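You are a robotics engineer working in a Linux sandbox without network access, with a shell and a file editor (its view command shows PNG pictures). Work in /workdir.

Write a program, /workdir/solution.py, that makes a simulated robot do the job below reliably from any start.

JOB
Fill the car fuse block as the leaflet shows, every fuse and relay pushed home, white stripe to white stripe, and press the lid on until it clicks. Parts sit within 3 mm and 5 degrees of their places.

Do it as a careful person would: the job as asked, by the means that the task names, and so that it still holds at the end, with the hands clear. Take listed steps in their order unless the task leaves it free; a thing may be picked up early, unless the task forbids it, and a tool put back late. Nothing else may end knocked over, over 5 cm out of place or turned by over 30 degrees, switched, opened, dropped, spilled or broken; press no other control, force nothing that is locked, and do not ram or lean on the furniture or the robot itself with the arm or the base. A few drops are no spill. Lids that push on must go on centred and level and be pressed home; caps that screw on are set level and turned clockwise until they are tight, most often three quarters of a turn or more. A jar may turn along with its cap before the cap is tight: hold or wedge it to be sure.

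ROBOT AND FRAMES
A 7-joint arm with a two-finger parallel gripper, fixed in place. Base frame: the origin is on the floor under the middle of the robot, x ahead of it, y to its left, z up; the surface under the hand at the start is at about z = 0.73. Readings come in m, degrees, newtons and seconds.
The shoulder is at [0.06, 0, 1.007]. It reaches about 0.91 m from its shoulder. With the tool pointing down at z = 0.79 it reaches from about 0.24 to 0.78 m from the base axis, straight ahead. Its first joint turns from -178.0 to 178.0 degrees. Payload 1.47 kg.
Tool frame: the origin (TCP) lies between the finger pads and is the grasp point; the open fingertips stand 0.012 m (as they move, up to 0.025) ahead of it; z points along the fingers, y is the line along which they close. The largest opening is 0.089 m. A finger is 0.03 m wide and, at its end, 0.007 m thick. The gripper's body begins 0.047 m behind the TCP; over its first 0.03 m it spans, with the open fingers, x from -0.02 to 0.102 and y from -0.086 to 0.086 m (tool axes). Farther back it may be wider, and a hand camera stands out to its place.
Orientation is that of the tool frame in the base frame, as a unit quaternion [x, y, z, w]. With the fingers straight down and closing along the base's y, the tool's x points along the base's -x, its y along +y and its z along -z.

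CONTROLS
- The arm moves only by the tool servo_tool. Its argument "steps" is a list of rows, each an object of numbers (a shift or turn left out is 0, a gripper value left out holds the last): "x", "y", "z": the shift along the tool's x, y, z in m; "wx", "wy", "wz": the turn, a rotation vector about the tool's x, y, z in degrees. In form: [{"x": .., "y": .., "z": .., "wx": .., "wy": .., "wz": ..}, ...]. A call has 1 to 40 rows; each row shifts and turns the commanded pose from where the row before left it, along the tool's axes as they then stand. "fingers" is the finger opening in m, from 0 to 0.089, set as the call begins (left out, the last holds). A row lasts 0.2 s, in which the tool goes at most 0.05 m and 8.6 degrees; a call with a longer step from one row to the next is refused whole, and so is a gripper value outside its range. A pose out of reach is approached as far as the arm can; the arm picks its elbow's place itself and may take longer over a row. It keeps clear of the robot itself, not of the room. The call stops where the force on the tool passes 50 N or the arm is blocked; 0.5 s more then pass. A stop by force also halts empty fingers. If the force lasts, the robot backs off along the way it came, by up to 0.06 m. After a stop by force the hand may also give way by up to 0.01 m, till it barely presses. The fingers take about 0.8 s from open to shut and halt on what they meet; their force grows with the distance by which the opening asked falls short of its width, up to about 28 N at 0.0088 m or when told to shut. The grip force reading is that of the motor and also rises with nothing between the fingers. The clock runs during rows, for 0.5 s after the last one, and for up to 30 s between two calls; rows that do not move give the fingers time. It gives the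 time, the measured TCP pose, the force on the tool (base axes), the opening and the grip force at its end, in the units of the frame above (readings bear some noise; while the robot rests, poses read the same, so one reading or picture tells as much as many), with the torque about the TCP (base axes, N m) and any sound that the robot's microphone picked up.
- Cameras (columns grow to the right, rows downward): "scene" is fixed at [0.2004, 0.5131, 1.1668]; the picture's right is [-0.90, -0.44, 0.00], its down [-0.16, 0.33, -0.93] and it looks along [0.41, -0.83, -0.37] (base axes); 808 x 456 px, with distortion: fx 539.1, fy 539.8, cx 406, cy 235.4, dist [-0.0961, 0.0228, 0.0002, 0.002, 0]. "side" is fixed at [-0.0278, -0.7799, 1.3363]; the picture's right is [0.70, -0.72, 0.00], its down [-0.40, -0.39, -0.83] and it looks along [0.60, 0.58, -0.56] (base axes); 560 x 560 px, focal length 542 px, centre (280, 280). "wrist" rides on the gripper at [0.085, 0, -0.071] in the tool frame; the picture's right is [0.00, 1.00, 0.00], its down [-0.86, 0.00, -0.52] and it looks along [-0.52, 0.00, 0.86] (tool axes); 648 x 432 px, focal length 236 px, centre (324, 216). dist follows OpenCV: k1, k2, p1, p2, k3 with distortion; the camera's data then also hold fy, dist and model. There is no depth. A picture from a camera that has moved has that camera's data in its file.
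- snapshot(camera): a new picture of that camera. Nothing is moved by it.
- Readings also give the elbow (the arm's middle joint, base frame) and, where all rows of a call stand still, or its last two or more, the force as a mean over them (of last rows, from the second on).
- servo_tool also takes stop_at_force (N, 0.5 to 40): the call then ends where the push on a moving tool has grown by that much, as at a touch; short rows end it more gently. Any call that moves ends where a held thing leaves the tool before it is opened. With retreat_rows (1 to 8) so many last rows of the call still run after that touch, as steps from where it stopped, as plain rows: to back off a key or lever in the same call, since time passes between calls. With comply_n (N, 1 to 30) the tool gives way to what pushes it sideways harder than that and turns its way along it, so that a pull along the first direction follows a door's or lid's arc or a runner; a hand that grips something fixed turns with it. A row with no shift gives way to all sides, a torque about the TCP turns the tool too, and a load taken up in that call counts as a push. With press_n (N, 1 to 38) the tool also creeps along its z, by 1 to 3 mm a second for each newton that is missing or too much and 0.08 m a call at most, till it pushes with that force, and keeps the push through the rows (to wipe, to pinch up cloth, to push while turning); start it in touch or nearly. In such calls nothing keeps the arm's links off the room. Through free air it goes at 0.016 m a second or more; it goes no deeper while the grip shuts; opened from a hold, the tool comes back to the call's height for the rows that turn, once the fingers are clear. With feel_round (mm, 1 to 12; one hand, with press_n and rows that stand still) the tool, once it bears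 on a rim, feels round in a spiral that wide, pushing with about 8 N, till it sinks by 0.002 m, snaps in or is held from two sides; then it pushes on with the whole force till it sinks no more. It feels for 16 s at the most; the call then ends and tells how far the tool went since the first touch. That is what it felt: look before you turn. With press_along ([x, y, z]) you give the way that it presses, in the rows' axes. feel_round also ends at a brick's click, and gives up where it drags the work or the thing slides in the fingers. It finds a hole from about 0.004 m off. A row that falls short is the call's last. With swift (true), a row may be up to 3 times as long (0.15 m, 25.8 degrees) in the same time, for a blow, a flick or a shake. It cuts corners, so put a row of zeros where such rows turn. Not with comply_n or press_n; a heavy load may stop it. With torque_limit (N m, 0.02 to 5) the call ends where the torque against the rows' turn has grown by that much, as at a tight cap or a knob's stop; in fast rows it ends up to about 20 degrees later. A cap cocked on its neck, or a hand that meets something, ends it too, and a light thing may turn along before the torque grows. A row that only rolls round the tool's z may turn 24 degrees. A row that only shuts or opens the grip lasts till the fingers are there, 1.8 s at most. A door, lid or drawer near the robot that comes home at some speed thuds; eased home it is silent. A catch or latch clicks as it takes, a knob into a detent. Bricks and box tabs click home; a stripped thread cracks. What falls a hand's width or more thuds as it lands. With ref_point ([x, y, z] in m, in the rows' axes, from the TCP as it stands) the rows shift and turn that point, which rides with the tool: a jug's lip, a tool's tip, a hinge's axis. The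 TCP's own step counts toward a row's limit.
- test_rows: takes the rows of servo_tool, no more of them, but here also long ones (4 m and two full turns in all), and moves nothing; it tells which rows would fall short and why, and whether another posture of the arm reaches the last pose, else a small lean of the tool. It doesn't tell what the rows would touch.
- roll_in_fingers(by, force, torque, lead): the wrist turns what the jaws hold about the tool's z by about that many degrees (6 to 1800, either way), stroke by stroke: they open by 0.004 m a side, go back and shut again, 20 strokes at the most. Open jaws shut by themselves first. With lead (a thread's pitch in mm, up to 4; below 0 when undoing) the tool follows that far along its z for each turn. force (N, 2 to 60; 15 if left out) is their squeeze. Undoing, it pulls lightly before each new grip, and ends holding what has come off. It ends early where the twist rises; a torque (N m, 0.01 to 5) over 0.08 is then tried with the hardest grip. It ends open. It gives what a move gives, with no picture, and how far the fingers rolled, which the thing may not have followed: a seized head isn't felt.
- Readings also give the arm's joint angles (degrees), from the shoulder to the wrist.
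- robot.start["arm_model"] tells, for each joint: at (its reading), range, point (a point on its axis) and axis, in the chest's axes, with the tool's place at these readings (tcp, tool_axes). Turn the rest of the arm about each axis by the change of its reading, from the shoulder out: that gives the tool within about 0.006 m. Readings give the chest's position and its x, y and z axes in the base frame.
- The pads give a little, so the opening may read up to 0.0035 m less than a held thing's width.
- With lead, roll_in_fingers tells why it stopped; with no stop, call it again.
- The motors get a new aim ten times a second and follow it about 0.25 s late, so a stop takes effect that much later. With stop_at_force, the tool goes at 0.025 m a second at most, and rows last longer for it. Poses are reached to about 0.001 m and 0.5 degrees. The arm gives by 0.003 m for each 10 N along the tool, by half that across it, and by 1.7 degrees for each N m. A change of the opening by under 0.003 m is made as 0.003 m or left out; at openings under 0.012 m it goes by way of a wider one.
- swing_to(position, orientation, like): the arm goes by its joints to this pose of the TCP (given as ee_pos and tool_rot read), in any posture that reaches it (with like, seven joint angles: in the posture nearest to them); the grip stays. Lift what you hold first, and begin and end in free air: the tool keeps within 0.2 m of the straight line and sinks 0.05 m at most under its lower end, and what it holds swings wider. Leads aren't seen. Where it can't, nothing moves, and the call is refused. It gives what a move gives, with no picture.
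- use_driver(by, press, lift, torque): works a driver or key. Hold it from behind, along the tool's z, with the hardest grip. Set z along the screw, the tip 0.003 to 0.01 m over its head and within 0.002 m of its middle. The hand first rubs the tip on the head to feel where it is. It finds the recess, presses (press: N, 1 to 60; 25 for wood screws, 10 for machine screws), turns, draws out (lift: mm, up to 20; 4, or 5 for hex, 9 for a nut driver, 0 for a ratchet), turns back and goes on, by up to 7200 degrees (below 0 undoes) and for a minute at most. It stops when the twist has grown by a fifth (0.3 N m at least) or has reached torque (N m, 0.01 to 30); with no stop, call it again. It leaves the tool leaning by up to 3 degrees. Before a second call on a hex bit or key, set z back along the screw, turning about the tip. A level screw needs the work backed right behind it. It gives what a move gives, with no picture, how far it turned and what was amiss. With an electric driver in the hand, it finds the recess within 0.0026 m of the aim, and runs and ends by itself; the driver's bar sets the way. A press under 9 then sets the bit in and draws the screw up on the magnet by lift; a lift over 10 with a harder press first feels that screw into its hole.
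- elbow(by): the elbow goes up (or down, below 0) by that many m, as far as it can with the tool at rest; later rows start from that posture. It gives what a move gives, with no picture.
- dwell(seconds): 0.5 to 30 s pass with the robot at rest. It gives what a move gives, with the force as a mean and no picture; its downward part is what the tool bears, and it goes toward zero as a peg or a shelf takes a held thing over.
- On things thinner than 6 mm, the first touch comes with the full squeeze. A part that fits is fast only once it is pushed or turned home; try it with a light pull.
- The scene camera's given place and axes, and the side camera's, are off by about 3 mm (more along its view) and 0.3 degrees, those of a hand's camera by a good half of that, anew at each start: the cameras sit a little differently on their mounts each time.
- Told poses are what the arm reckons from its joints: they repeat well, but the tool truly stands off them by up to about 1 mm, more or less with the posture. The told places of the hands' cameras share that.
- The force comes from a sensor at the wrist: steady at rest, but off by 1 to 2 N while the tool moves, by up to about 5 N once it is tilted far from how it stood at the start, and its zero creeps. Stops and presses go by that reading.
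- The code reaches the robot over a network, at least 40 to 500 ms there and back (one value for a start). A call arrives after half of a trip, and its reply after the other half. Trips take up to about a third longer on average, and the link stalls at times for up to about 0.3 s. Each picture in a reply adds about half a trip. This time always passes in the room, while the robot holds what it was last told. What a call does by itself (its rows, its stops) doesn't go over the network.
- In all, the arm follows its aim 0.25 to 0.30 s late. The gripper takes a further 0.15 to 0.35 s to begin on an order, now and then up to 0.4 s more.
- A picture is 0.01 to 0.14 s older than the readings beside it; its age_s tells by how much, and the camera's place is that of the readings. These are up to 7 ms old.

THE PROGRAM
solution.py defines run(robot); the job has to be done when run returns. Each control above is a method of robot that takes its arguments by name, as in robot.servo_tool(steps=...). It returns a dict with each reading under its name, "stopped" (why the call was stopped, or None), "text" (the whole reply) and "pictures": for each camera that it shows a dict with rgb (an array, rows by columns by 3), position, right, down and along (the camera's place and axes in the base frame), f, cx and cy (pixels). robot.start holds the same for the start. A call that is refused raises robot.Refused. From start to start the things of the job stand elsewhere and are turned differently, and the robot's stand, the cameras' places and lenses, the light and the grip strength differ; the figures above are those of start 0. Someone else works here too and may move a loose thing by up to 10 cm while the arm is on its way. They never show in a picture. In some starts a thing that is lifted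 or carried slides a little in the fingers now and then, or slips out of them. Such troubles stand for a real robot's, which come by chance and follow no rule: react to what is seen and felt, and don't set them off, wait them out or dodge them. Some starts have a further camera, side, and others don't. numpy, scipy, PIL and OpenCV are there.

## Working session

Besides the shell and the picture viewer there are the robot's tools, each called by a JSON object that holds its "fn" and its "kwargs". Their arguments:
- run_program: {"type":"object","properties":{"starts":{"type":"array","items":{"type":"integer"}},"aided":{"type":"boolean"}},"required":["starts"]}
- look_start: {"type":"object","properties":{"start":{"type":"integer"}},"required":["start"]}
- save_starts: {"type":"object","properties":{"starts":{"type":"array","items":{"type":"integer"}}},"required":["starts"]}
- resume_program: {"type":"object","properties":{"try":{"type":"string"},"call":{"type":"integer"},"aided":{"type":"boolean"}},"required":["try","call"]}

Start 0 reads:
time_s: 0.0
ee_pos: [0.4974, -0.1936, 0.9867]
tool_rot: [0.0, 1.0, 0.0, 0.0]
wrist_force: [0.0, 0.0, 0.0]
moment: [0.0, 0.0, 0.0]
grip_width: 0.0888
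grip_force: 0.1
joint angles: [-16.5, 1.0, -7.5, 112.5, 0.2, 66.6, 155.9]
elbow: [0.1129, -0.023, 1.2989]
chest position: [0.0, 0.0001, 1.0073]
chest axes: [[1.0, 0.0004, 0.0], [-0.0004, 1.0, 0.0], [0.0, 0.0, 1.0]]
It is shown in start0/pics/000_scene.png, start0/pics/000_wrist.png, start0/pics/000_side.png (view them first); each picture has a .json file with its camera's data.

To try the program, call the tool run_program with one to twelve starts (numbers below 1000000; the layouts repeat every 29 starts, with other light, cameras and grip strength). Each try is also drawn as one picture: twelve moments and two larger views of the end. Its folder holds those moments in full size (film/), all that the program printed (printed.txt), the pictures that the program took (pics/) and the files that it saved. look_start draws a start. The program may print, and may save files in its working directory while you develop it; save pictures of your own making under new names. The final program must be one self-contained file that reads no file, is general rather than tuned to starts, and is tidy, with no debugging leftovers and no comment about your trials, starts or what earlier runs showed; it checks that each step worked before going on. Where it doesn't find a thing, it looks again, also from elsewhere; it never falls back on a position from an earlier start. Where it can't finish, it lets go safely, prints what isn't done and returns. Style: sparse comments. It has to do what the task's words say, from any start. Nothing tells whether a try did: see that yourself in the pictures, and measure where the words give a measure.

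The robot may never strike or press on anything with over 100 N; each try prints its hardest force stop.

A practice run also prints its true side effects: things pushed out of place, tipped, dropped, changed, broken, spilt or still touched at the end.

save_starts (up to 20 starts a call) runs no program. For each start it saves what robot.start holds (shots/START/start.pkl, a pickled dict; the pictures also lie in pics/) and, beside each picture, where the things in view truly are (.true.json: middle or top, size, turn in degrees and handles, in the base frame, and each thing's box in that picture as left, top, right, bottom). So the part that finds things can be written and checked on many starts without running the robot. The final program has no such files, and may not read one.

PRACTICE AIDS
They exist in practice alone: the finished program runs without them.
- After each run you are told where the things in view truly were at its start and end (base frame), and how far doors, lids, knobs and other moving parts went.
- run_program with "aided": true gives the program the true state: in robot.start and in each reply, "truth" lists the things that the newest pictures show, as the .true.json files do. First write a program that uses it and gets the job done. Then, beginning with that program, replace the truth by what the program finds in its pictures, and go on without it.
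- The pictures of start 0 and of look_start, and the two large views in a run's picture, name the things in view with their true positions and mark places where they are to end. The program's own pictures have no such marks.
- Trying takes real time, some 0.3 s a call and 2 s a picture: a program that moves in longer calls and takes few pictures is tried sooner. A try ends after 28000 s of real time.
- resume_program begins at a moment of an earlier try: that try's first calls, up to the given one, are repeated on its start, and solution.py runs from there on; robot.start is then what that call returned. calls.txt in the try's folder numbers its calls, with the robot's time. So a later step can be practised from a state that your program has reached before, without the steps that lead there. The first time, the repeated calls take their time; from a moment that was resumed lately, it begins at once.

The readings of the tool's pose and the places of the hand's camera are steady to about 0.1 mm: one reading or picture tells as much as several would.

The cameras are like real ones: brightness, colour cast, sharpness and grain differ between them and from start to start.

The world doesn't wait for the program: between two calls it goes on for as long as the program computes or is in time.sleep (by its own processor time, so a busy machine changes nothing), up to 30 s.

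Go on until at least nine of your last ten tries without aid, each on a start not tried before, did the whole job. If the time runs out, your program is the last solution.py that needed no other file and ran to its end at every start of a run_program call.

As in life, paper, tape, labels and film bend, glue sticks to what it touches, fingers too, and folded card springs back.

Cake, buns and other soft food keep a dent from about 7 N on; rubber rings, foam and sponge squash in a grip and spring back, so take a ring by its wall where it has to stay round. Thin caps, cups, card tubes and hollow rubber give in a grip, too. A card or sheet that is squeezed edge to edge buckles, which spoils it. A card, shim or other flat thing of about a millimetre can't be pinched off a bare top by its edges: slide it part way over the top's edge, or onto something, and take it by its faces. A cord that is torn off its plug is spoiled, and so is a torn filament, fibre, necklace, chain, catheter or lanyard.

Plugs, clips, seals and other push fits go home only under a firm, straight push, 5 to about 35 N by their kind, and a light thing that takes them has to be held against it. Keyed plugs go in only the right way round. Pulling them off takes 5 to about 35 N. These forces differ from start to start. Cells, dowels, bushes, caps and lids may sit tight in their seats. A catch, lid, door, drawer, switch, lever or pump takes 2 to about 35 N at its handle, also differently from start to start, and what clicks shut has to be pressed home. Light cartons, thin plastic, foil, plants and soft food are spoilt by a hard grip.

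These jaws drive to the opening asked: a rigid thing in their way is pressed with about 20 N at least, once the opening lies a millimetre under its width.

```bash
cd /workdir; ls -laR . | head -50; for f in start0/pics/*.json; do echo $f; cat $f; echo; done; nproc; free -g; python3 -c "import cv2,numpy,scipy;print(cv2.__version__,numpy.__version__,scipy.__version__)"
```

```text
.:
total 16
drwxr-xr-x  4 agent agent 4096 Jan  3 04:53 .
drwxr-xr-x 22 root  root  4096 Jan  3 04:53 ..
drwxr-xr-x  2 agent agent 4096 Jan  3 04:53 pics
drwxr-xr-x  3 agent agent 4096 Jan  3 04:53 start0

./pics:
total 8
drwxr-xr-x 2 agent agent 4096 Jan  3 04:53 .
drwxr-xr-x 4 agent agent 4096 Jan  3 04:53 ..

./start0:
total 12
drwxr-xr-x 3 agent agent 4096 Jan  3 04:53 .
drwxr-xr-x 4 agent agent 4096 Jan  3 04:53 ..
drwxr-xr-x 2 agent agent 4096 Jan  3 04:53 pics

./start0/pics:
total 1516
drwxr-xr-x 2 agent agent   4096 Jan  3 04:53 .
drwxr-xr-x 3 agent agent   4096 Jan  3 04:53 ..
-rw-r--r-- 1 agent agent    275 Jan  1  1970 000_scene.json
-rw-r--r-- 1 agent agent 565895 Jan  1  1970 000_scene.png
-rw-r--r-- 1 agent agent    198 Jan  1  1970 000_side.json
-rw-r--r-- 1 agent agent 558849 Jan  1  1970 000_side.png
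-rw-r--r-- 1 agent agent    194 Jan  1  1970 000_wrist.json
-rw-r--r-- 1 agent agent 400208 Jan  1  1970 000_wrist.png
start0/pics/000_scene.json
{"position": [0.2004, 0.5131, 1.1668], "right": [-0.8994, -0.4371, 0.0], "down": [-0.1628, 0.3349, -0.9281], "along": [0.4057, -0.8347, -0.3724], "f": 539.1, "cx": 406.0, "cy": 235.4, "fy": 539.8, "dist": [-0.0961, 0.0228, 0.0002, 0.002, 0], "model": "radial", "age_s": 0.08}
start0/pics/000_side.json
{"position": [-0.0278, -0.7799, 1.3363], "right": [0.6962, -0.7178, 0.0], "down": [-0.4001, -0.388, -0.8303], "along": [0.596, 0.5781, -0.5573], "f": 542.2, "cx": 280.0, "cy": 280.0, "age_s": 0.072}
start0/pics/000_wrist.json
{"position": [0.4109, -0.195, 1.0578], "right": [0.0002, 1.0, 0.0017], "down": [0.8559, -0.001, 0.5172], "along": [0.5172, 0.0013, -0.8559], "f": 235.5, "cx": 324.0, "cy": 216.0, "age_s": 0.028}
2
               total        used        free      shared  buff/cache   available
Mem:               3           0           3           0           0           3
Swap:              0           0           0
4.12.0 2.3.5 1.16.1
```

View /workdir/start0/pics/000_scene.png

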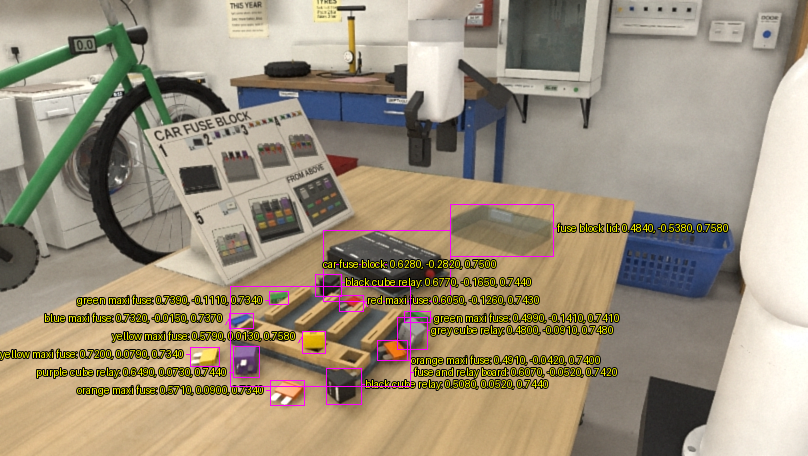

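View /workdir/start0/pics/000_wrist.png

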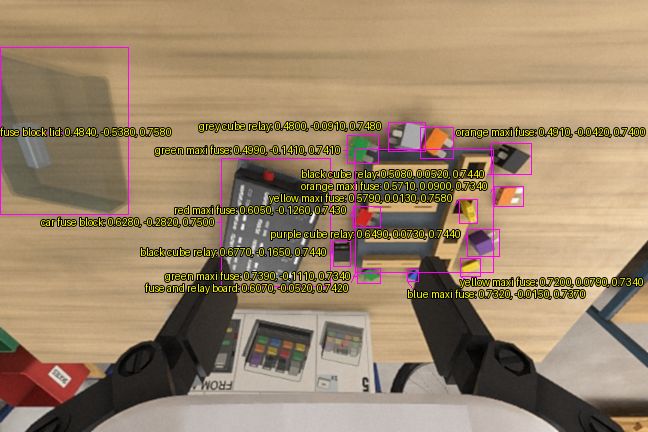

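View /workdir/start0/pics/000_side.png

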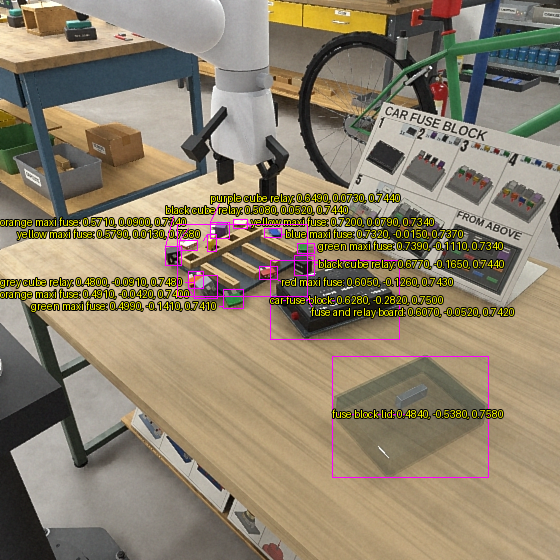

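{"fn": "save_starts", "kwargs": {"starts": [0,1,2,3,4,5,6,7,8,9,10,11,12,13,14,15,16,17,18]}}

```text
shots/0: start.pkl, pics/000_scene.true.json, pics/000_wrist.true.json, pics/000_side.true.json
shots/1: start.pkl, pics/000_scene.true.json, pics/000_wrist.true.json, pics/000_side.true.json
shots/2: start.pkl, pics/000_scene.true.json, pics/000_wrist.true.json, pics/000_side.true.json
shots/3: start.pkl, pics/000_scene.true.json, pics/000_wrist.true.json, pics/000_side.true.json
shots/4: start.pkl, pics/000_scene.true.json, pics/000_wrist.true.json, pics/000_side.true.json
shots/5: start.pkl, pics/000_scene.true.json, pics/000_wrist.true.json, pics/000_side.true.json
shots/6: start.pkl, pics/000_scene.true.json, pics/000_wrist.true.json, pics/000_side.true.json
shots/7: start.pkl, pics/000_scene.true.json, pics/000_wrist.true.json, pics/000_side.true.json
shots/8: start.pkl, pics/000_scene.true.json, pics/000_wrist.true.json, pics/000_side.true.json
shots/9: start.pkl, pics/000_scene.true.json, pics/000_wrist.true.json, pics/000_side.true.json
shots/10: start.pkl, pics/000_scene.true.json, pics/000_wrist.true.json, pics/000_side.true.json
shots/11: start.pkl, pics/000_scene.true.json, pics/000_wrist.true.json, pics/000_side.true.json
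shots/12: start.pkl, pics/000_scene.true.json, pics/000_wrist.true.json, pics/000_side.true.json
shots/13: start.pkl, pics/000_scene.true.json, pics/000_wrist.true.json, pics/000_side.true.json
shots/14: start.pkl, pics/000_scene.true.json, pics/000_wrist.true.json, pics/000_side.true.json
shots/15: start.pkl, pics/000_scene.true.json, pics/000_wrist.true.json, pics/000_side.true.json
shots/16: start.pkl, pics/000_scene.true.json, pics/000_wrist.true.json, pics/000_side.true.json
shots/17: start.pkl, pics/000_scene.true.json, pics/000_wrist.true.json, pics/000_side.true.json
shots/18: start.pkl, pics/000_scene.true.json, pics/000_wrist.true.json, pics/000_side.true.json
```

{"fn": "save_starts", "kwargs": {"starts": [19,20,21,22,23,24,25,26,27,28]}}

```text
shots/19: start.pkl, pics/000_scene.true.json, pics/000_wrist.true.json, pics/000_side.true.json
shots/20: start.pkl, pics/000_scene.true.json, pics/000_wrist.true.json, pics/000_side.true.json
shots/21: start.pkl, pics/000_scene.true.json, pics/000_wrist.true.json, pics/000_side.true.json
shots/22: start.pkl, pics/000_scene.true.json, pics/000_wrist.true.json, pics/000_side.true.json
shots/23: start.pkl, pics/000_scene.true.json, pics/000_wrist.true.json, pics/000_side.true.json
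shots/24: start.pkl, pics/000_scene.true.json, pics/000_wrist.true.json, pics/000_side.true.json
shots/25: start.pkl, pics/000_scene.true.json, pics/000_wrist.true.json, pics/000_side.true.json
shots/26: start.pkl, pics/000_scene.true.json, pics/000_wrist.true.json, pics/000_side.true.json
shots/27: start.pkl, pics/000_scene.true.json, pics/000_wrist.true.json, pics/000_side.true.json
shots/28: start.pkl, pics/000_scene.true.json, pics/000_wrist.true.json, pics/000_side.true.json
```

```bash
cd /workdir; ls shots/0 shots/0/pics; cat shots/0/pics/000_scene.true.json; echo; python3 -c "
import pickle
d=pickle.load(open('shots/0/start.pkl','rb'))
for k,v in d.items():
    if k!='pictures': print(k,v)
for k,v in d['pictures'].items(): print(k,{a:b for a,b in v.items() if a!='rgb'})
"
```

```text
shots/0:
pics
start.pkl

shots/0/pics:
000_scene.json
000_scene.png
000_scene.true.json
000_side.json
000_side.png
000_side.true.json
000_wrist.json
000_wrist.png
000_wrist.true.json
{"time_s": 0.0, "things": [{"name": "car fuse block", "centre": [0.628, -0.282, 0.75], "size": [0.2, 0.136, 0.04], "yaw": -19.0, "tilt": 0, "foot_top_z": [0.73, 0.77], "box": [323, 230, 450, 301]}, {"name": "green maxi fuse", "centre": [0.739, -0.111, 0.734], "size": [0.029, 0.009, 0.034], "yaw": -134.0, "tilt": 87, "foot_top_z": [0.728, 0.739], "box": [269, 291, 288, 304]}, {"name": "red maxi fuse", "centre": [0.605, -0.126, 0.743], "size": [0.029, 0.009, 0.034], "yaw": -20.0, "tilt": 87, "foot_top_z": [0.737, 0.748], "box": [339, 295, 363, 311]}, {"name": "yellow maxi fuse", "centre": [0.579, 0.013, 0.758], "size": [0.029, 0.009, 0.034], "yaw": -151.0, "tilt": 0, "foot_top_z": [0.741, 0.776], "box": [302, 331, 325, 353]}, {"name": "orange maxi fuse", "centre": [0.491, -0.042, 0.74], "size": [0.029, 0.009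, 0.034], "yaw": -31.0, "tilt": 98, "foot_top_z": [0.73, 0.75], "box": [377, 340, 407, 360]}, {"name": "yellow maxi fuse", "centre": [0.72, 0.079, 0.734], "size": [0.029, 0.009, 0.034], "yaw": -55.0, "tilt": 87, "foot_top_z": [0.728, 0.739], "box": [190, 347, 219, 366]}, {"name": "orange maxi fuse", "centre": [0.571, 0.09, 0.734], "size": [0.029, 0.009, 0.034], "yaw": 0.0, "tilt": 87, "foot_top_z": [0.728, 0.739], "box": [270, 380, 304, 405]}, {"name": "blue maxi fuse", "centre": [0.732, -0.015, 0.737], "size": [0.029, 0.009, 0.034], "yaw": 65.0, "tilt": 99, "foot_top_z": [0.73, 0.744], "box": [229, 313, 253, 328]}, {"name": "green maxi fuse", "centre": [0.499, -0.141, 0.741], "size": [0.029, 0.009, 0.034], "yaw": -17.0, "tilt": 113, "foot_top_z": [0.73, 0.752], "box": [404, 311, 430, 322]}, {"name": "grey cube relay", "centre": [0.48, -0.091, 0.748], "size": [0.028, 0.028, 0.037], "yaw": 168.0, "tilt": 90, "foot_top_z": [0.73, 0.766], "box": [397, 317, 427, 349]}, {"name": "black cube relay", "centre": [0.677, -0.165, 0.744], "size": [0.028, 0.028, 0.037], "yaw": -89.0, "tilt": 90, "foot_top_z": [0.73, 0.758], "box": [315, 274, 341, 296]}, {"name": "black cube relay", "centre": [0.508, 0.052, 0.744], "size": [0.028, 0.028, 0.037], "yaw": -113.0, "tilt": 90, "foot_top_z": [0.73, 0.758], "box": [326, 368, 361, 404]}, {"name": "purple cube relay", "centre": [0.649, 0.073, 0.744], "size": [0.028, 0.028, 0.037], "yaw": 123.0, "tilt": 90, "foot_top_z": [0.73, 0.758], "box": [233, 346, 259, 377]}, {"name": "fuse block lid", "centre": [0.484, -0.538, 0.758], "size": [0.179, 0.127, 0.056], "yaw": -15.0, "tilt": 0, "foot_top_z": [0.73, 0.786], "box": [450, 204, 553, 256]}, {"name": "fuse and relay board", "centre": [0.607, -0.052, 0.742], "size": [0.17, 0.214, 0.024], "yaw": -90.0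, "tilt": 0, "foot_top_z": [0.73, 0.754], "box": [230, 286, 410, 386]}]}
stopped None
text time_s: 0.0
ee_pos: [0.4974, -0.1936, 0.9867]
tool_rot: [0.0, 1.0, 0.0, 0.0]
wrist_force: [0.0, 0.0, 0.0]
moment: [0.0, 0.0, 0.0]
grip_width: 0.0888
grip_force: 0.1
joint angles: [-16.5, 1.0, -7.5, 112.5, 0.2, 66.6, 155.9]
elbow: [0.1129, -0.023, 1.2989]
chest position: [0.0, 0.0001, 1.0073]
chest axes: [[1.0, 0.0004, 0.0], [-0.0004, 1.0, 0.0], [0.0, 0.0, 1.0]]
time_s 0.0
ee_pos [0.4974, -0.1936, 0.9867]
tool_rot [0.0, 1.0, 0.0, 0.0]
wrist_force [0.0, 0.0, 0.0]
moment [0.0, 0.0, 0.0]
grip_width 0.0888
grip_force 0.1
joint angles [-16.5, 1.0, -7.5, 112.5, 0.2, 66.6, 155.9]
elbow [0.1129, -0.023, 1.2989]
chest position [0.0, 0.0001, 1.0073]
chest axes [[1.0, 0.0004, 0.0], [-0.0004, 1.0, 0.0], [0.0, 0.0, 1.0]]
arm_model {'at': [-16.45, 1.01, -7.54, 112.47, 0.17, 66.57, 155.94], 'range': [[-175.0, 175.0], [-116.0, 118.0], [-175.0, 175.0], [-3.0, 181.0], [-175.0, 175.0], [-95.0, 178.0], [-175.0, 175.0]], 'point': [[0.06, 0.0, 0.0], [0.06, 0.0, 0.0], [0.0649, -0.0015, 0.293], [0.1129, -0.0228, 0.292], [0.4281, -0.1632, 0.2267], [0.4281, -0.1632, 0.2267], [0.4974, -0.1941, 0.1296]], 'axis': [[0.0, 0.0, 1.0], [0.2832, 0.9591, 0.0], [0.0169, -0.005, 0.9998], [0.4065, 0.9136, -0.0023], [0.8377, -0.3737, -0.3983], [0.4076, 0.9132, 0.0004], [-0.0005, 0.0007, -1.0]], 'slides': [False, False, False, False, False, False, False], 'tcp': [0.4973, -0.194, -0.0201], 'tool_axes': [[-1.0, -0.0001, 0.0005], [-0.0001, 1.0, 0.0007], [-0.0005, 0.0007, -1.0]]}
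scene {'position': array([0.2004, 0.5131, 1.1668]), 'right': array([-0.8994, -0.4371,  0.    ]), 'down': array([-0.1628,  0.3349, -0.9281]), 'along': array([ 0.4057, -0.8347, -0.3724]), 'f': 539.1, 'cx': 406.0, 'cy': 235.4, 'fy': 539.8, 'dist': array([-0.0961,  0.0228,  0.0002,  0.002 ,  0.    ]), 'model': 'radial', 'age_s': 0.08}
wrist {'position': array([ 0.4109, -0.195 ,  1.0578]), 'right': array([2.0e-04, 1.0e+00, 1.7e-03]), 'down': array([ 0.8559, -0.001 ,  0.5172]), 'along': array([ 0.5172,  0.0013, -0.8559]), 'f': 235.5, 'cx': 324.0, 'cy': 216.0, 'age_s': 0.028}
side {'position': array([-0.0278, -0.7799,  1.3363]), 'right': array([ 0.6962, -0.7178,  0.    ]), 'down': array([-0.4001, -0.388 , -0.8303]), 'along': array([ 0.596 ,  0.5781, -0.5573]), 'f': 542.2, 'cx': 280.0, 'cy': 280.0, 'age_s': 0.072}
```

```bash
cd /workdir; mkdir -p tmp; cat > tmp/dump.py <<'E'
import json,sys
for s in range(29):
    T={}
    for c in ['scene','side','wrist']:
        try: d=json.load(open(f'shots/{s}/pics/000_{c}.true.json'))
        except: print('no',c); continue
        for t in d['things']: T[(t['name'],tuple(t['centre']))]=t
    print('==',s,len(T))
    for t in T.values():
        if s<int(sys.argv[1]) or ('maxi' not in t['name'] and 'cube' not in t['name']):
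            print('  ',t['name'],t['centre'],t['size'],t['yaw'],t['tilt'],t['foot_top_z'],{k:v for k,v in t.items() if k not in('name','centre','size','yaw','tilt','foot_top_z','box')} or '')
E
python3 tmp/dump.py 4
```

```text
== 0 15
   car fuse block [0.628, -0.282, 0.75] [0.2, 0.136, 0.04] -19.0 0 [0.73, 0.77] 
   green maxi fuse [0.739, -0.111, 0.734] [0.029, 0.009, 0.034] -134.0 87 [0.728, 0.739] 
   red maxi fuse [0.605, -0.126, 0.743] [0.029, 0.009, 0.034] -20.0 87 [0.737, 0.748] 
   yellow maxi fuse [0.579, 0.013, 0.758] [0.029, 0.009, 0.034] -151.0 0 [0.741, 0.776] 
   orange maxi fuse [0.491, -0.042, 0.74] [0.029, 0.009, 0.034] -31.0 98 [0.73, 0.75] 
   yellow maxi fuse [0.72, 0.079, 0.734] [0.029, 0.009, 0.034] -55.0 87 [0.728, 0.739] 
   orange maxi fuse [0.571, 0.09, 0.734] [0.029, 0.009, 0.034] 0.0 87 [0.728, 0.739] 
   blue maxi fuse [0.732, -0.015, 0.737] [0.029, 0.009, 0.034] 65.0 99 [0.73, 0.744] 
   green maxi fuse [0.499, -0.141, 0.741] [0.029, 0.009, 0.034] -17.0 113 [0.73, 0.752] 
   grey cube relay [0.48, -0.091, 0.748] [0.028, 0.028, 0.037] 168.0 90 [0.73, 0.766] 
   black cube relay [0.677, -0.165, 0.744] [0.028, 0.028, 0.037] -89.0 90 [0.73, 0.758] 
   black cube relay [0.508, 0.052, 0.744] [0.028, 0.028, 0.037] -113.0 90 [0.73, 0.758] 
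   purple cube relay [0.649, 0.073, 0.744] [0.028, 0.028, 0.037] 123.0 90 [0.73, 0.758] 
   fuse block lid [0.484, -0.538, 0.758] [0.179, 0.127, 0.056] -15.0 0 [0.73, 0.786] 
   fuse and relay board [0.607, -0.052, 0.742] [0.17, 0.214, 0.024] -90.0 0 [0.73, 0.754] 
== 1 15
   car fuse block [0.538, -0.177, 0.75] [0.2, 0.136, 0.04] 36.0 0 [0.73, 0.77] 
   green maxi fuse [0.548, -0.014, 0.743] [0.029, 0.009, 0.034] 167.0 87 [0.737, 0.748] 
   red maxi fuse [0.614, -0.045, 0.738] [0.029, 0.009, 0.034] 9.0 102 [0.73, 0.746] 
   yellow maxi fuse [0.72, 0.026, 0.738] [0.029, 0.009, 0.034] 91.0 103 [0.73, 0.746] 
   orange maxi fuse [0.511, -0.022, 0.756] [0.029, 0.009, 0.034] 99.0 12 [0.738, 0.773] 
   yellow maxi fuse [0.588, 0.163, 0.734] [0.029, 0.009, 0.034] 126.0 87 [0.728, 0.739] 
   orange maxi fuse [0.725, -0.005, 0.74] [0.029, 0.009, 0.034] -11.0 88 [0.729, 0.75] 
   blue maxi fuse [0.706, 0.167, 0.734] [0.029, 0.009, 0.034] -100.0 87 [0.728, 0.739] 
   green maxi fuse [0.64, 0.095, 0.758] [0.029, 0.009, 0.034] 75.0 0 [0.741, 0.776] 
   grey cube relay [0.531, 0.161, 0.744] [0.028, 0.028, 0.037] 25.0 90 [0.73, 0.758] 
   black cube relay [0.469, 0.034, 0.748] [0.028, 0.028, 0.037] 179.0 180 [0.73, 0.766] 
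   black cube relay [0.714, -0.083, 0.744] [0.028, 0.028, 0.037] 132.0 90 [0.73, 0.758] 
   purple cube relay [0.662, 0.003, 0.753] [0.028, 0.028, 0.037] -12.0 90 [0.739, 0.767] 
   fuse block lid [0.585, -0.425, 0.758] [0.179, 0.127, 0.056] -88.0 0 [0.73, 0.786] 
   fuse and relay board [0.607, 0.048, 0.742] [0.17, 0.214, 0.024] -90.0 0 [0.73, 0.754] 
== 2 15
   car fuse block [0.673, 0.161, 0.75] [0.2, 0.136, 0.04] 60.0 0 [0.73, 0.77] 
   green maxi fuse [0.611, 0.4, 0.743] [0.029, 0.009, 0.034] 25.0 87 [0.737, 0.748] 
   red maxi fuse [0.484, 0.372, 0.743] [0.029, 0.009, 0.034] 34.0 87 [0.737, 0.748] 
   yellow maxi fuse [0.66, 0.359, 0.735] [0.029, 0.009, 0.034] 15.0 87 [0.728, 0.741] 
   orange maxi fuse [0.7, 0.385, 0.734] [0.029, 0.009, 0.034] 82.0 87 [0.728, 0.739] 
   yellow maxi fuse [0.367, 0.41, 0.734] [0.029, 0.009, 0.034] -2.0 87 [0.728, 0.739] 
   orange maxi fuse [0.471, 0.289, 0.74] [0.029, 0.009, 0.034] 2.0 99 [0.73, 0.749] 
   blue maxi fuse [0.568, 0.468, 0.751] [0.029, 0.009, 0.034] -135.0 45 [0.736, 0.766] 
   green maxi fuse [0.634, 0.336, 0.734] [0.029, 0.009, 0.034] -72.0 87 [0.728, 0.739] 
   grey cube relay [0.444, 0.491, 0.744] [0.028, 0.028, 0.037] 69.0 90 [0.73, 0.758] 
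   black cube relay [0.432, 0.431, 0.744] [0.028, 0.028, 0.037] 128.0 90 [0.73, 0.758] 
   black cube relay [0.529, 0.534, 0.744] [0.028, 0.028, 0.037] -84.0 90 [0.73, 0.758] 
   purple cube relay [0.665, 0.446, 0.749] [0.028, 0.028, 0.037] 0.0 90 [0.73, 0.767] 
   fuse block lid [0.92, 0.054, 0.758] [0.179, 0.127, 0.056] 133.0 0 [0.73, 0.786] 
   fuse and relay board [0.537, 0.392, 0.742] [0.17, 0.214, 0.024] -45.0 0 [0.73, 0.754] 
== 3 15
   car fuse block [0.637, 0.306, 0.75] [0.2, 0.136, 0.04] 89.0 0 [0.73, 0.77] 
   green maxi fuse [0.453, 0.47, 0.743] [0.029, 0.009, 0.034] -137.0 87 [0.737, 0.748] 
   red maxi fuse [0.551, 0.537, 0.738] [0.029, 0.009, 0.034] 135.0 103 [0.73, 0.746] 
   yellow maxi fuse [0.445, 0.584, 0.738] [0.029, 0.009, 0.034] -40.0 87 [0.728, 0.748] 
   orange maxi fuse [0.503, 0.599, 0.737] [0.029, 0.009, 0.034] 157.0 100 [0.73, 0.745] 
   yellow maxi fuse [0.309, 0.455, 0.734] [0.029, 0.009, 0.034] -122.0 87 [0.728, 0.739] 
   orange maxi fuse [0.372, 0.522, 0.734] [0.029, 0.009, 0.034] 137.0 87 [0.728, 0.739] 
   blue maxi fuse [0.538, 0.402, 0.738] [0.029, 0.009, 0.034] 60.0 102 [0.73, 0.746] 
   green maxi fuse [0.418, 0.347, 0.739] [0.029, 0.009, 0.034] -128.0 89 [0.73, 0.749] 
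   grey cube relay [0.442, 0.527, 0.761] [0.028, 0.028, 0.037] 135.0 0 [0.742, 0.779] 
   black cube relay [0.418, 0.43, 0.753] [0.028, 0.028, 0.037] 137.0 90 [0.739, 0.767] 
   black cube relay [0.482, 0.566, 0.761] [0.028, 0.028, 0.037] 135.0 0 [0.742, 0.779] 
   purple cube relay [0.323, 0.51, 0.744] [0.028, 0.028, 0.037] -25.0 90 [0.73, 0.758] 
   fuse block lid [0.841, 0.083, 0.758] [0.179, 0.127, 0.056] -70.0 0 [0.73, 0.786] 
   fuse and relay board [0.466, 0.463, 0.742] [0.17, 0.214, 0.024] -45.0 0 [0.73, 0.754] 
== 4 14
   car fuse block [0.576, 0.209, 0.75] [0.2, 0.136, 0.04] -128.0 0 [0.73, 0.77] 
   fuse block lid [0.77, 0.069, 0.758] [0.179, 0.127, 0.056] -88.0 0 [0.73, 0.786] 
== 5 15
   car fuse block [0.68, 0.199, 0.75] [0.2, 0.136, 0.04] -118.0 0 [0.73, 0.77] 
   fuse block lid [0.889, 0.031, 0.758] [0.179, 0.127, 0.056] -100.0 0 [0.73, 0.786] 
   fuse and relay board [0.537, 0.392, 0.742] [0.17, 0.214, 0.024] -45.0 0 [0.73, 0.754] 
== 6 15
   car fuse block [0.523, 0.232, 0.75] [0.2, 0.136, 0.04] 57.0 0 [0.73, 0.77] 
   fuse block lid [0.761, 0.129, 0.758] [0.179, 0.127, 0.056] 136.0 0 [0.73, 0.786] 
   fuse and relay board [0.466, 0.463, 0.742] [0.17, 0.214, 0.024] -45.0 0 [0.73, 0.754] 
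== 7 15
   car fuse block [0.683, 0.18, 0.75] [0.2, 0.136, 0.04] -69.0 0 [0.73, 0.77] 
   fuse block lid [0.893, 0.009, 0.758] [0.179, 0.127, 0.056] 63.0 0 [0.73, 0.786] 
   fuse and relay board [0.501, 0.428, 0.742] [0.17, 0.214, 0.024] -45.0 0 [0.73, 0.754] 
== 8 15
   car fuse block [0.516, -0.284, 0.75] [0.2, 0.136, 0.04] -165.0 0 [0.73, 0.77] 
   fuse block lid [0.594, -0.517, 0.758] [0.179, 0.127, 0.056] 168.0 0 [0.73, 0.786] 
   fuse and relay board [0.607, -0.002, 0.742] [0.17, 0.214, 0.024] -90.0 0 [0.73, 0.754] 
== 9 14
   car fuse block [0.507, -0.292, 0.75] [0.2, 0.136, 0.04] 1.0 0 [0.73, 0.77] 
   fuse block lid [0.609, -0.519, 0.758] [0.179, 0.127, 0.056] 63.0 0 [0.73, 0.786] 
== 10 15
   car fuse block [0.524, -0.217, 0.75] [0.2, 0.136, 0.04] 80.0 0 [0.73, 0.77] 
   fuse block lid [0.576, -0.513, 0.758] [0.179, 0.127, 0.056] 53.0 0 [0.73, 0.786] 
   fuse and relay board [0.607, -0.002, 0.742] [0.17, 0.214, 0.024] -90.0 0 [0.73, 0.754] 
== 11 14
   car fuse block [0.666, -0.207, 0.75] [0.2, 0.136, 0.04] 178.0 0 [0.73, 0.77] 
   fuse block lid [0.504, -0.428, 0.758] [0.179, 0.127, 0.056] 165.0 0 [0.73, 0.786] 
== 12 15
   car fuse block [0.557, -0.223, 0.75] [0.2, 0.136, 0.04] 24.0 0 [0.73, 0.77] 
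   fuse block lid [0.549, -0.467, 0.758] [0.179, 0.127, 0.056] 136.0 0 [0.73, 0.786] 
   fuse and relay board [0.607, -0.002, 0.742] [0.17, 0.214, 0.024] -90.0 0 [0.73, 0.754] 
== 13 15
   car fuse block [0.521, -0.24, 0.75] [0.2, 0.136, 0.04] -64.0 0 [0.73, 0.77] 
   fuse block lid [0.596, -0.499, 0.758] [0.179, 0.127, 0.056] 138.0 0 [0.73, 0.786] 
   fuse and relay board [0.607, -0.002, 0.742] [0.17, 0.214, 0.024] -90.0 0 [0.73, 0.754] 
== 14 15
   car fuse block [0.667, -0.292, 0.75] [0.2, 0.136, 0.04] 10.0 0 [0.73, 0.77] 
   fuse block lid [0.593, -0.504, 0.758] [0.179, 0.127, 0.056] -85.0 0 [0.73, 0.786] 
   fuse and relay board [0.607, -0.102, 0.742] [0.17, 0.214, 0.024] -90.0 0 [0.73, 0.754] 
== 15 14
   car fuse block [0.53, 0.221, 0.75] [0.2, 0.136, 0.04] 43.0 0 [0.73, 0.77] 
   fuse block lid [0.808, 0.201, 0.758] [0.179, 0.127, 0.056] 28.0 0 [0.73, 0.786] 
== 16 15
   car fuse block [0.556, 0.195, 0.75] [0.2, 0.136, 0.04] -119.0 0 [0.73, 0.77] 
   fuse block lid [0.831, 0.142, 0.758] [0.179, 0.127, 0.056] -38.0 0 [0.73, 0.786] 
   fuse and relay board [0.501, 0.428, 0.742] [0.17, 0.214, 0.024] -45.0 0 [0.73, 0.754] 
== 17 15
   car fuse block [0.58, -0.28, 0.75] [0.2, 0.136, 0.04] -90.0 0 [0.73, 0.77] 
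   fuse block lid [0.596, -0.619, 0.758] [0.179, 0.127, 0.056] 97.0 0 [0.73, 0.786] 
   fuse and relay board [0.607, -0.052, 0.742] [0.17, 0.214, 0.024] -90.0 0 [0.73, 0.754] 
== 18 15
   car fuse block [0.328, 0.518, 0.75] [0.2, 0.136, 0.04] 134.0 0 [0.73, 0.77] 
   fuse block lid [0.54, 0.492, 0.758] [0.179, 0.127, 0.056] -92.0 0 [0.73, 0.786] 
   fuse and relay board [0.102, 0.607, 0.742] [0.17, 0.214, 0.024] 0.0 0 [0.73, 0.754] 
== 19 14
   car fuse block [0.347, 0.568, 0.75] [0.2, 0.136, 0.04] 107.0 0 [0.73, 0.77] 
   fuse block lid [0.568, 0.574, 0.758] [0.179, 0.127, 0.056] -11.0 0 [0.73, 0.786] 
== 20 15
   car fuse block [0.495, -0.222, 0.75] [0.2, 0.136, 0.04] 169.0 0 [0.73, 0.77] 
   fuse block lid [0.621, -0.433, 0.758] [0.179, 0.127, 0.056] 20.0 0 [0.73, 0.786] 
   fuse and relay board [0.607, -0.002, 0.742] [0.17, 0.214, 0.024] -90.0 0 [0.73, 0.754] 
== 21 15
   car fuse block [0.301, 0.582, 0.75] [0.2, 0.136, 0.04] 73.0 0 [0.73, 0.77] 
   fuse block lid [0.506, 0.703, 0.758] [0.179, 0.127, 0.056] -67.0 0 [0.73, 0.786] 
   fuse and relay board [0.052, 0.657, 0.742] [0.17, 0.214, 0.024] 0.0 0 [0.73, 0.754] 
== 22 15
   car fuse block [0.556, -0.223, 0.75] [0.2, 0.136, 0.04] 171.0 0 [0.73, 0.77] 
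   fuse block lid [0.498, -0.464, 0.758] [0.179, 0.127, 0.056] -94.0 0 [0.73, 0.786] 
   fuse and relay board [0.607, -0.002, 0.742] [0.17, 0.214, 0.024] -90.0 0 [0.73, 0.754] 
== 23 15
   car fuse block [0.396, 0.535, 0.75] [0.2, 0.136, 0.04] 74.0 0 [0.73, 0.77] 
   fuse block lid [0.65, 0.62, 0.758] [0.179, 0.127, 0.056] 96.0 0 [0.73, 0.786] 
   fuse and relay board [0.152, 0.607, 0.742] [0.17, 0.214, 0.024] 0.0 0 [0.73, 0.754] 
== 24 14
   car fuse block [0.581, 0.235, 0.75] [0.2, 0.136, 0.04] -148.0 0 [0.73, 0.77] 
   fuse block lid [0.866, 0.123, 0.758] [0.179, 0.127, 0.056] 76.0 0 [0.73, 0.786] 
== 25 15
   car fuse block [0.546, -0.199, 0.75] [0.2, 0.136, 0.04] 118.0 0 [0.73, 0.77] 
   fuse block lid [0.643, -0.433, 0.758] [0.179, 0.127, 0.056] -103.0 0 [0.73, 0.786] 
   fuse and relay board [0.607, 0.048, 0.742] [0.17, 0.214, 0.024] -90.0 0 [0.73, 0.754] 
== 26 14
   car fuse block [0.351, 0.556, 0.75] [0.2, 0.136, 0.04] 97.0 0 [0.73, 0.77] 
   fuse block lid [0.582, 0.589, 0.758] [0.179, 0.127, 0.056] 26.0 0 [0.73, 0.786] 
== 27 15
   car fuse block [0.645, 0.242, 0.75] [0.2, 0.136, 0.04] -132.0 0 [0.73, 0.77] 
   fuse block lid [0.836, 0.116, 0.758] [0.179, 0.127, 0.056] 134.0 0 [0.73, 0.786] 
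   fuse and relay board [0.466, 0.463, 0.742] [0.17, 0.214, 0.024] -45.0 0 [0.73, 0.754] 
== 28 14
   car fuse block [0.667, -0.204, 0.75] [0.2, 0.136, 0.04] 176.0 0 [0.73, 0.77] 
   fuse block lid [0.634, -0.435, 0.758] [0.179, 0.127, 0.056] 112.0 0 [0.73, 0.786] 
```

```bash
cd /workdir; python3 -c "
from PIL import Image
for k in range(1):
    M=Image.new('RGB',(808*2,456*3))
    for i in range(6):
        M.paste(Image.open(f'shots/{k*6+i}/pics/000_scene.png'),((i%2)*808,(i//2)*456))
    M.save(f'tmp/m{k}.png')
"
```

```text
(no output)
```

View /workdir/tmp/m0.png

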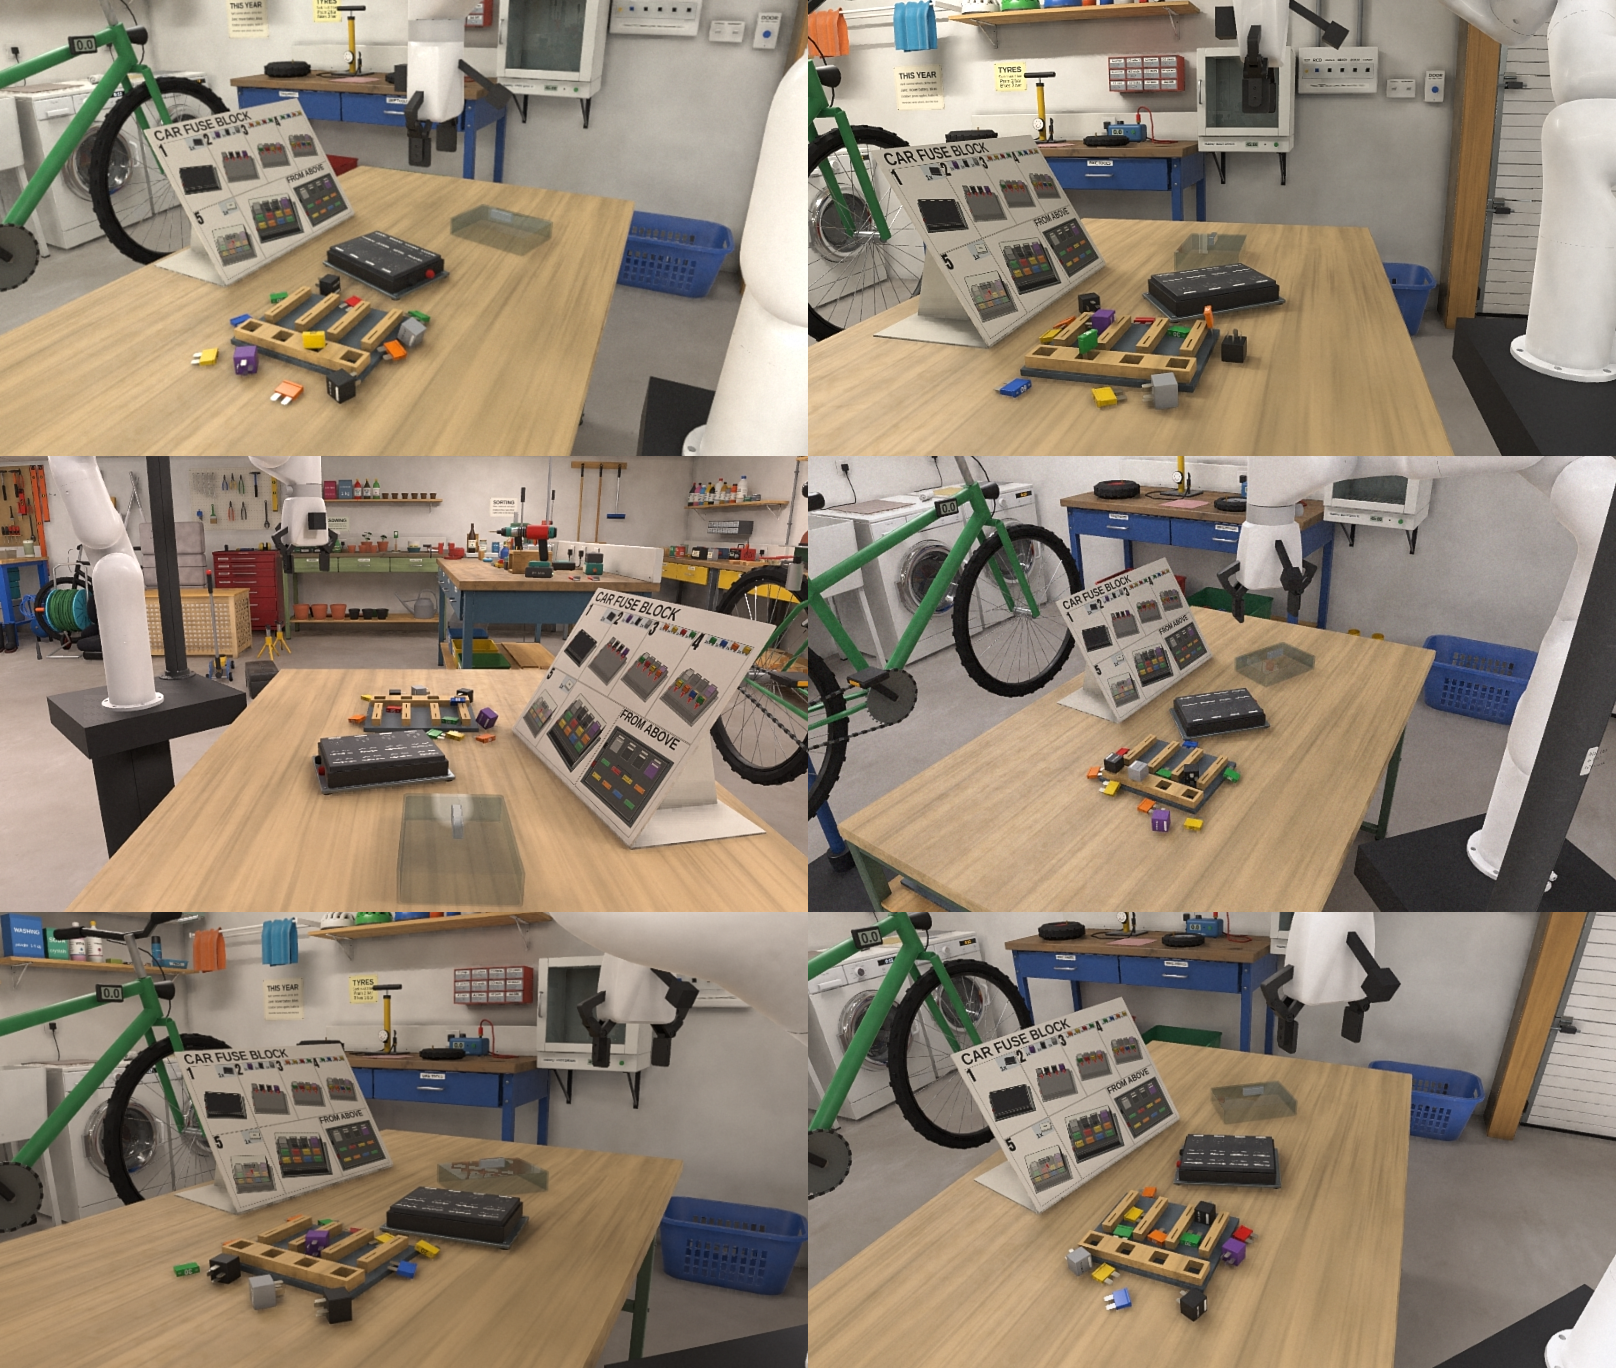

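```bash
cd /workdir
python3 - <<'E'
import pickle,numpy as np
np.set_printoptions(precision=3,suppress=True)
for s in range(29):
    d=pickle.load(open(f'shots/{s}/start.pkl','rb'))
    P=d['pictures']
    print(s,d['ee_pos'],d['tool_rot'],d['joint angles'],d['chest position'],list(P),P['scene']['position'],P['wrist']['f'],P['wrist'].get('dist'),P['wrist']['rgb'].shape)
E
cat > solution.py <<'E'
import numpy as np, pickle
from scipy.spatial.transform import Rotation as Rot
class A:
    def __init__(s,r): s.r=r; s.last=r.start
    def pose(s): return np.array(s.last['ee_pos']), Rot.from_quat(s.last['tool_rot']).as_matrix()
    def go(s,p,R,**k):
        p0,R0=s.pose(); p=np.array(p,float)
        rv=Rot.from_matrix(R0.T@R).as_rotvec()
        n=int(max(1,np.ceil(np.linalg.norm(p-p0)/0.04),np.ceil(np.degrees(np.linalg.norm(rv))/8)))
        rows=[];Rc=R0
        for i in range(n):
            d=Rc.T@(p-p0)/n; w=np.degrees(rv/n)
            rows.append(dict(x=d[0],y=d[1],z=d[2],wx=w[0],wy=w[1],wz=w[2])); Rc=Rc@Rot.from_rotvec(rv/n).as_matrix()
        s.last=s.r.servo_tool(steps=rows,**k)
        p1,R1=s.pose()
        print('err',np.round((p1-p)*1000,2),np.round(np.degrees(Rot.from_matrix(R.T@R1).as_rotvec()),2),s.last['stopped'],list(s.last['pictures']))
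        return s.last
def Rz(a): return Rot.from_euler('z',a,degrees=True).as_matrix()
def Ry(a): return Rot.from_euler('y',a,degrees=True).as_matrix()
D=np.diag([-1.,1,-1])
def run(robot):
    a=A(robot); out=[]
    def look(t,dist,yaw,pitch):
        R=Rz(yaw)@D@Ry(pitch)
        al=R@np.array([-.52,0,.86]); c=np.array(t)-dist*al
        a.go(c-R@np.array([.085,0,-.071]),R)
        r=robot.snapshot(camera='wrist'); out.append(r); 
        return r
    r=look([.628,-.282,.77],.19,-19,31)
    print(a.last['text']); print(r['text']); print(r.keys())
    look([.628,-.282,.77],.16,-19+90,20)
    look([.628,-.282,.77],.17,-19+90,0)
    look([.607,-.052,.75],.22,0,31)
    look([.52,-.09,.75],.16,0,20)
    look([.56,.05,.75],.16,0,20)
    look([.484,-.538,.76],.25,-15,31)
    look([.484,-.538,.76],.19,-15,0)
    a.go([.6,-.2,1.0],D)
    look([.88,-.2,.85],.24,0,-25)
    look([.86,-.3,.80],.18,0,-25)
    pickle.dump(out,open('looks.pkl','wb'))
E
```

```text
0 [0.4974, -0.1936, 0.9867] [0.0, 1.0, 0.0, 0.0] [-16.5, 1.0, -7.5, 112.5, 0.2, 66.6, 155.9] [0.0, 0.0001, 1.0073] ['scene', 'wrist', 'side'] [0.2   0.513 1.167] 235.5 None (432, 648, 3)
1 [0.4482, -0.0404, 1.0476] [-0.001, 1.0, -0.001, 0.001] [77.3, -47.4, -57.8, 118.5, -38.7, 91.2, -150.9] [-0.0001, -0.0001, 1.0069] ['scene', 'wrist', 'side'] [0.371 0.681 1.039] 235.5 None (432, 648, 3)
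2 [0.1986, 0.3714, 1.0137] [0.0, 1.0, 0.0, 0.0] [70.5, -15.6, -0.9, 125.3, -0.2, 70.2, -110.3] [0.0001, -0.0001, 1.007] ['scene', 'wrist', 'side'] [ 1.288 -0.393  1.091] 235.5 None (432, 648, 3)
3 [0.4062, 0.296, 1.0713] [0.0, 1.0, 0.0, 0.0] [40.4, -4.6, 0.2, 105.0, 0.0, 79.6, -139.4] [-0.0, 0.0002, 1.0071] ['scene', 'wrist', 'side'] [-0.454  0.653  1.408] 235.5 None (432, 648, 3)
4 [0.4626, -0.0041, 0.9927] [-0.001, 1.0, 0.002, 0.0] [84.9, 63.1, -116.5, 122.1, 53.5, 95.6, 134.4] [-0.0, -0.0001, 1.007] ['scene', 'wrist', 'side'] [-0.229  0.501  1.039] 235.5 None (432, 648, 3)
5 [0.4335, 0.1985, 1.0731] [0.0, 1.0, 0.0, 0.0] [68.1, -13.7, -35.2, 111.0, -8.0, 80.3, -145.0] [-0.0001, 0.0001, 1.0069] ['scene', 'wrist', 'side'] [-0.053  0.57   1.271] 235.5 None (432, 648, 3)
6 [0.2819, 0.3575, 1.0557] [0.0, 1.0, 0.001, 0.0] [57.9, -11.4, 0.2, 114.5, 0.1, 76.9, -121.9] [0.0003, -0.0, 1.0072] ['scene', 'wrist', 'side'] [-0.181  0.712  1.121] 235.5 None (432, 648, 3)
7 [0.4338, 0.311, 1.029] [0.0, 1.0, 0.001, 0.0] [36.6, 1.4, 3.1, 105.1, 0.0, 73.4, -140.3] [-0.0001, -0.0002, 1.0069] ['scene', 'wrist', 'side'] [-0.185  0.498  1.165] 235.5 None (432, 648, 3)
8 [0.3629, 0.1222, 1.0817] [0.0, 1.0, 0.0, 0.001] [74.4, -39.6, -35.9, 124.4, -22.0, 89.4, -134.5] [-0.0001, 0.0001, 1.007] ['scene', 'wrist', 'side'] [ 0.187 -0.984  1.175] 235.5 None (432, 648, 3)
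9 [0.2965, -0.3235, 1.0605] [0.0, 1.0, 0.0, 0.0] [-51.3, -15.3, -2.2, 117.5, -0.6, 77.8, 126.7] [-0.0, 0.0001, 1.0069] ['scene', 'wrist', 'side'] [ 0.469 -1.093  1.178] 235.5 None (432, 648, 3)
10 [0.4553, -0.0835, 1.019] [-0.001, 1.0, 0.0, 0.0] [-97.7, -47.4, 62.7, 120.0, 40.9, 87.4, 132.6] [0.0001, 0.0001, 1.0069] ['scene', 'wrist', 'side'] [ 0.154 -1.338  1.383] 235.5 None (432, 648, 3)
11 [0.2845, 0.2591, 1.0042] [0.0, 1.0, 0.0, 0.0] [48.4, -26.1, 0.6, 135.8, 0.3, 70.3, -131.2] [-0.0001, 0.0001, 1.0069] ['scene', 'wrist', 'side'] [ 0.005 -0.781  1.283] 235.5 None (432, 648, 3)
12 [0.4553, 0.001, 1.0893] [-0.002, 1.0, 0.0, 0.0] [80.9, -40.1, -56.0, 111.1, -32.4, 93.5, -150.0] [0.0001, 0.0001, 1.007] ['scene', 'wrist', 'side'] [0.385 0.935 1.252] 235.5 None (432, 648, 3)
13 [0.4562, 0.0779, 0.9799] [0.0, 1.0, 0.001, -0.001] [91.7, -41.2, -65.4, 125.9, -37.7, 77.4, -137.2] [0.0, -0.0001, 1.0072] ['scene', 'wrist', 'side'] [-0.094 -0.749  1.261] 235.5 None (432, 648, 3)
14 [0.4628, -0.0092, 1.0007] [-0.001, 1.0, 0.0, 0.0] [83.6, 63.3, -117.3, 120.9, 53.1, 96.9, 133.7] [-0.0, 0.0, 1.0071] ['scene', 'wrist', 'side'] [ 0.375 -1.015  1.205] 235.5 None (432, 648, 3)
15 [0.5239, -0.0416, 1.0376] [0.0, 1.0, 0.0, 0.0] [92.5, -37.6, -75.8, 105.9, -36.4, 85.8, -156.7] [-0.0, 0.0002, 1.0068] ['scene', 'wrist', 'side'] [-0.645  0.583  1.143] 235.5 None (432, 648, 3)
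16 [0.3202, 0.1567, 1.0073] [0.001, 1.0, 0.001, 0.0] [55.4, -36.9, -19.3, 140.9, -11.8, 74.7, -137.1] [0.0002, -0.0001, 1.0068] ['scene', 'wrist', 'side'] [-0.17   0.738  1.069] 235.5 None (432, 648, 3)
17 [0.3145, -0.2275, 1.0086] [-0.001, 1.0, 0.0, 0.0] [-44.5, -26.6, 2.3, 135.4, 1.1, 71.2, 137.1] [-0.0001, 0.0002, 1.0071] ['scene', 'wrist', 'side'] [-0.014  0.372  1.125] 235.5 None (432, 648, 3)
18 [0.1061, 0.427, 0.9965] [0.001, 1.0, -0.001, 0.0] [82.4, -8.6, 1.4, 121.4, 0.2, 67.3, -96.3] [0.0, 0.0002, 1.0071] ['scene', 'wrist', 'side'] [-0.831  0.416  1.336] 235.5 None (432, 648, 3)
19 [0.4423, 0.2988, 0.9824] [0.001, 1.0, -0.001, 0.0] [33.2, 2.4, 4.9, 111.6, -0.3, 66.0, -141.7] [0.0002, -0.0, 1.0068] ['scene', 'wrist', 'side'] [-0.451  0.289  1.22 ] 235.5 None (432, 648, 3)
20 [0.4376, 0.3061, 0.9867] [0.0, 1.0, 0.0, 0.0] [34.3, 2.4, 4.8, 110.9, -0.2, 66.7, -140.9] [-0.0, -0.0001, 1.007] ['scene', 'wrist', 'side'] [-0.097 -0.734  1.162] 235.5 None (432, 648, 3)
21 [0.0121, 0.4442, 1.0212] [0.0, 1.0, 0.0, 0.0] [95.4, -6.1, 0.7, 114.7, 0.1, 71.4, -83.9] [0.0001, 0.0, 1.007] ['scene', 'wrist', 'side'] [ 0.845 -0.025  1.143] 235.5 None (432, 648, 3)
22 [0.4587, -0.0628, 1.0048] [-0.001, 1.0, 0.0, 0.0] [-95.7, -49.6, 63.8, 121.8, 43.2, 86.8, 134.0] [0.0, -0.0, 1.0071] ['scene', 'wrist', 'side'] [ 0.306 -0.985  1.21 ] 235.5 None (432, 648, 3)
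23 [0.2978, 0.2681, 0.985] [0.0, 1.0, 0.0, 0.0] [47.7, -22.3, 0.6, 135.9, 0.3, 66.4, -131.8] [-0.0002, -0.0001, 1.0071] ['scene', 'wrist', 'side'] [1.024 0.021 1.183] 235.5 None (432, 648, 3)
24 [0.4599, -0.0084, 1.0762] [0.0, 1.0, 0.001, 0.0] [80.8, -41.1, -57.6, 112.6, -33.7, 92.0, -150.4] [0.0, -0.0001, 1.0068] ['scene', 'wrist', 'side'] [-0.24   0.588  1.167] 235.5 None (432, 648, 3)
25 [0.4455, -0.1262, 0.9957] [0.0, 1.0, 0.0, 0.0] [-104.9, -49.2, 65.0, 122.7, 43.6, 85.3, 125.1] [0.0, 0.0, 1.007] ['scene', 'wrist', 'side'] [0.154 0.606 1.19 ] 235.5 None (432, 648, 3)
26 [-0.1171, 0.3717, 1.0516] [0.0, 1.0, 0.0, 0.0] [115.0, -13.1, 0.4, 116.8, 0.1, 76.3, -64.6] [0.0, -0.0, 1.0071] ['scene', 'wrist', 'side'] [ 0.92  -0.     1.266] 235.5 None (432, 648, 3)
27 [0.2569, 0.2842, 1.0525] [-0.001, 1.0, -0.001, 0.0] [55.0, -26.0, 0.2, 127.7, 0.1, 78.3, -125.0] [-0.0001, 0.0, 1.007] ['scene', 'wrist', 'side'] [-0.57  0.51  1.32] 235.5 None (432, 648, 3)
28 [0.384, -0.258, 1.0865] [0.0, 1.0, 0.0, 0.0] [-35.9, -12.4, -2.3, 110.4, -0.5, 82.0, 141.9] [-0.0, 0.0002, 1.007] ['scene', 'wrist', 'side'] [0.003 0.835 1.281] 235.5 None (432, 648, 3)
```

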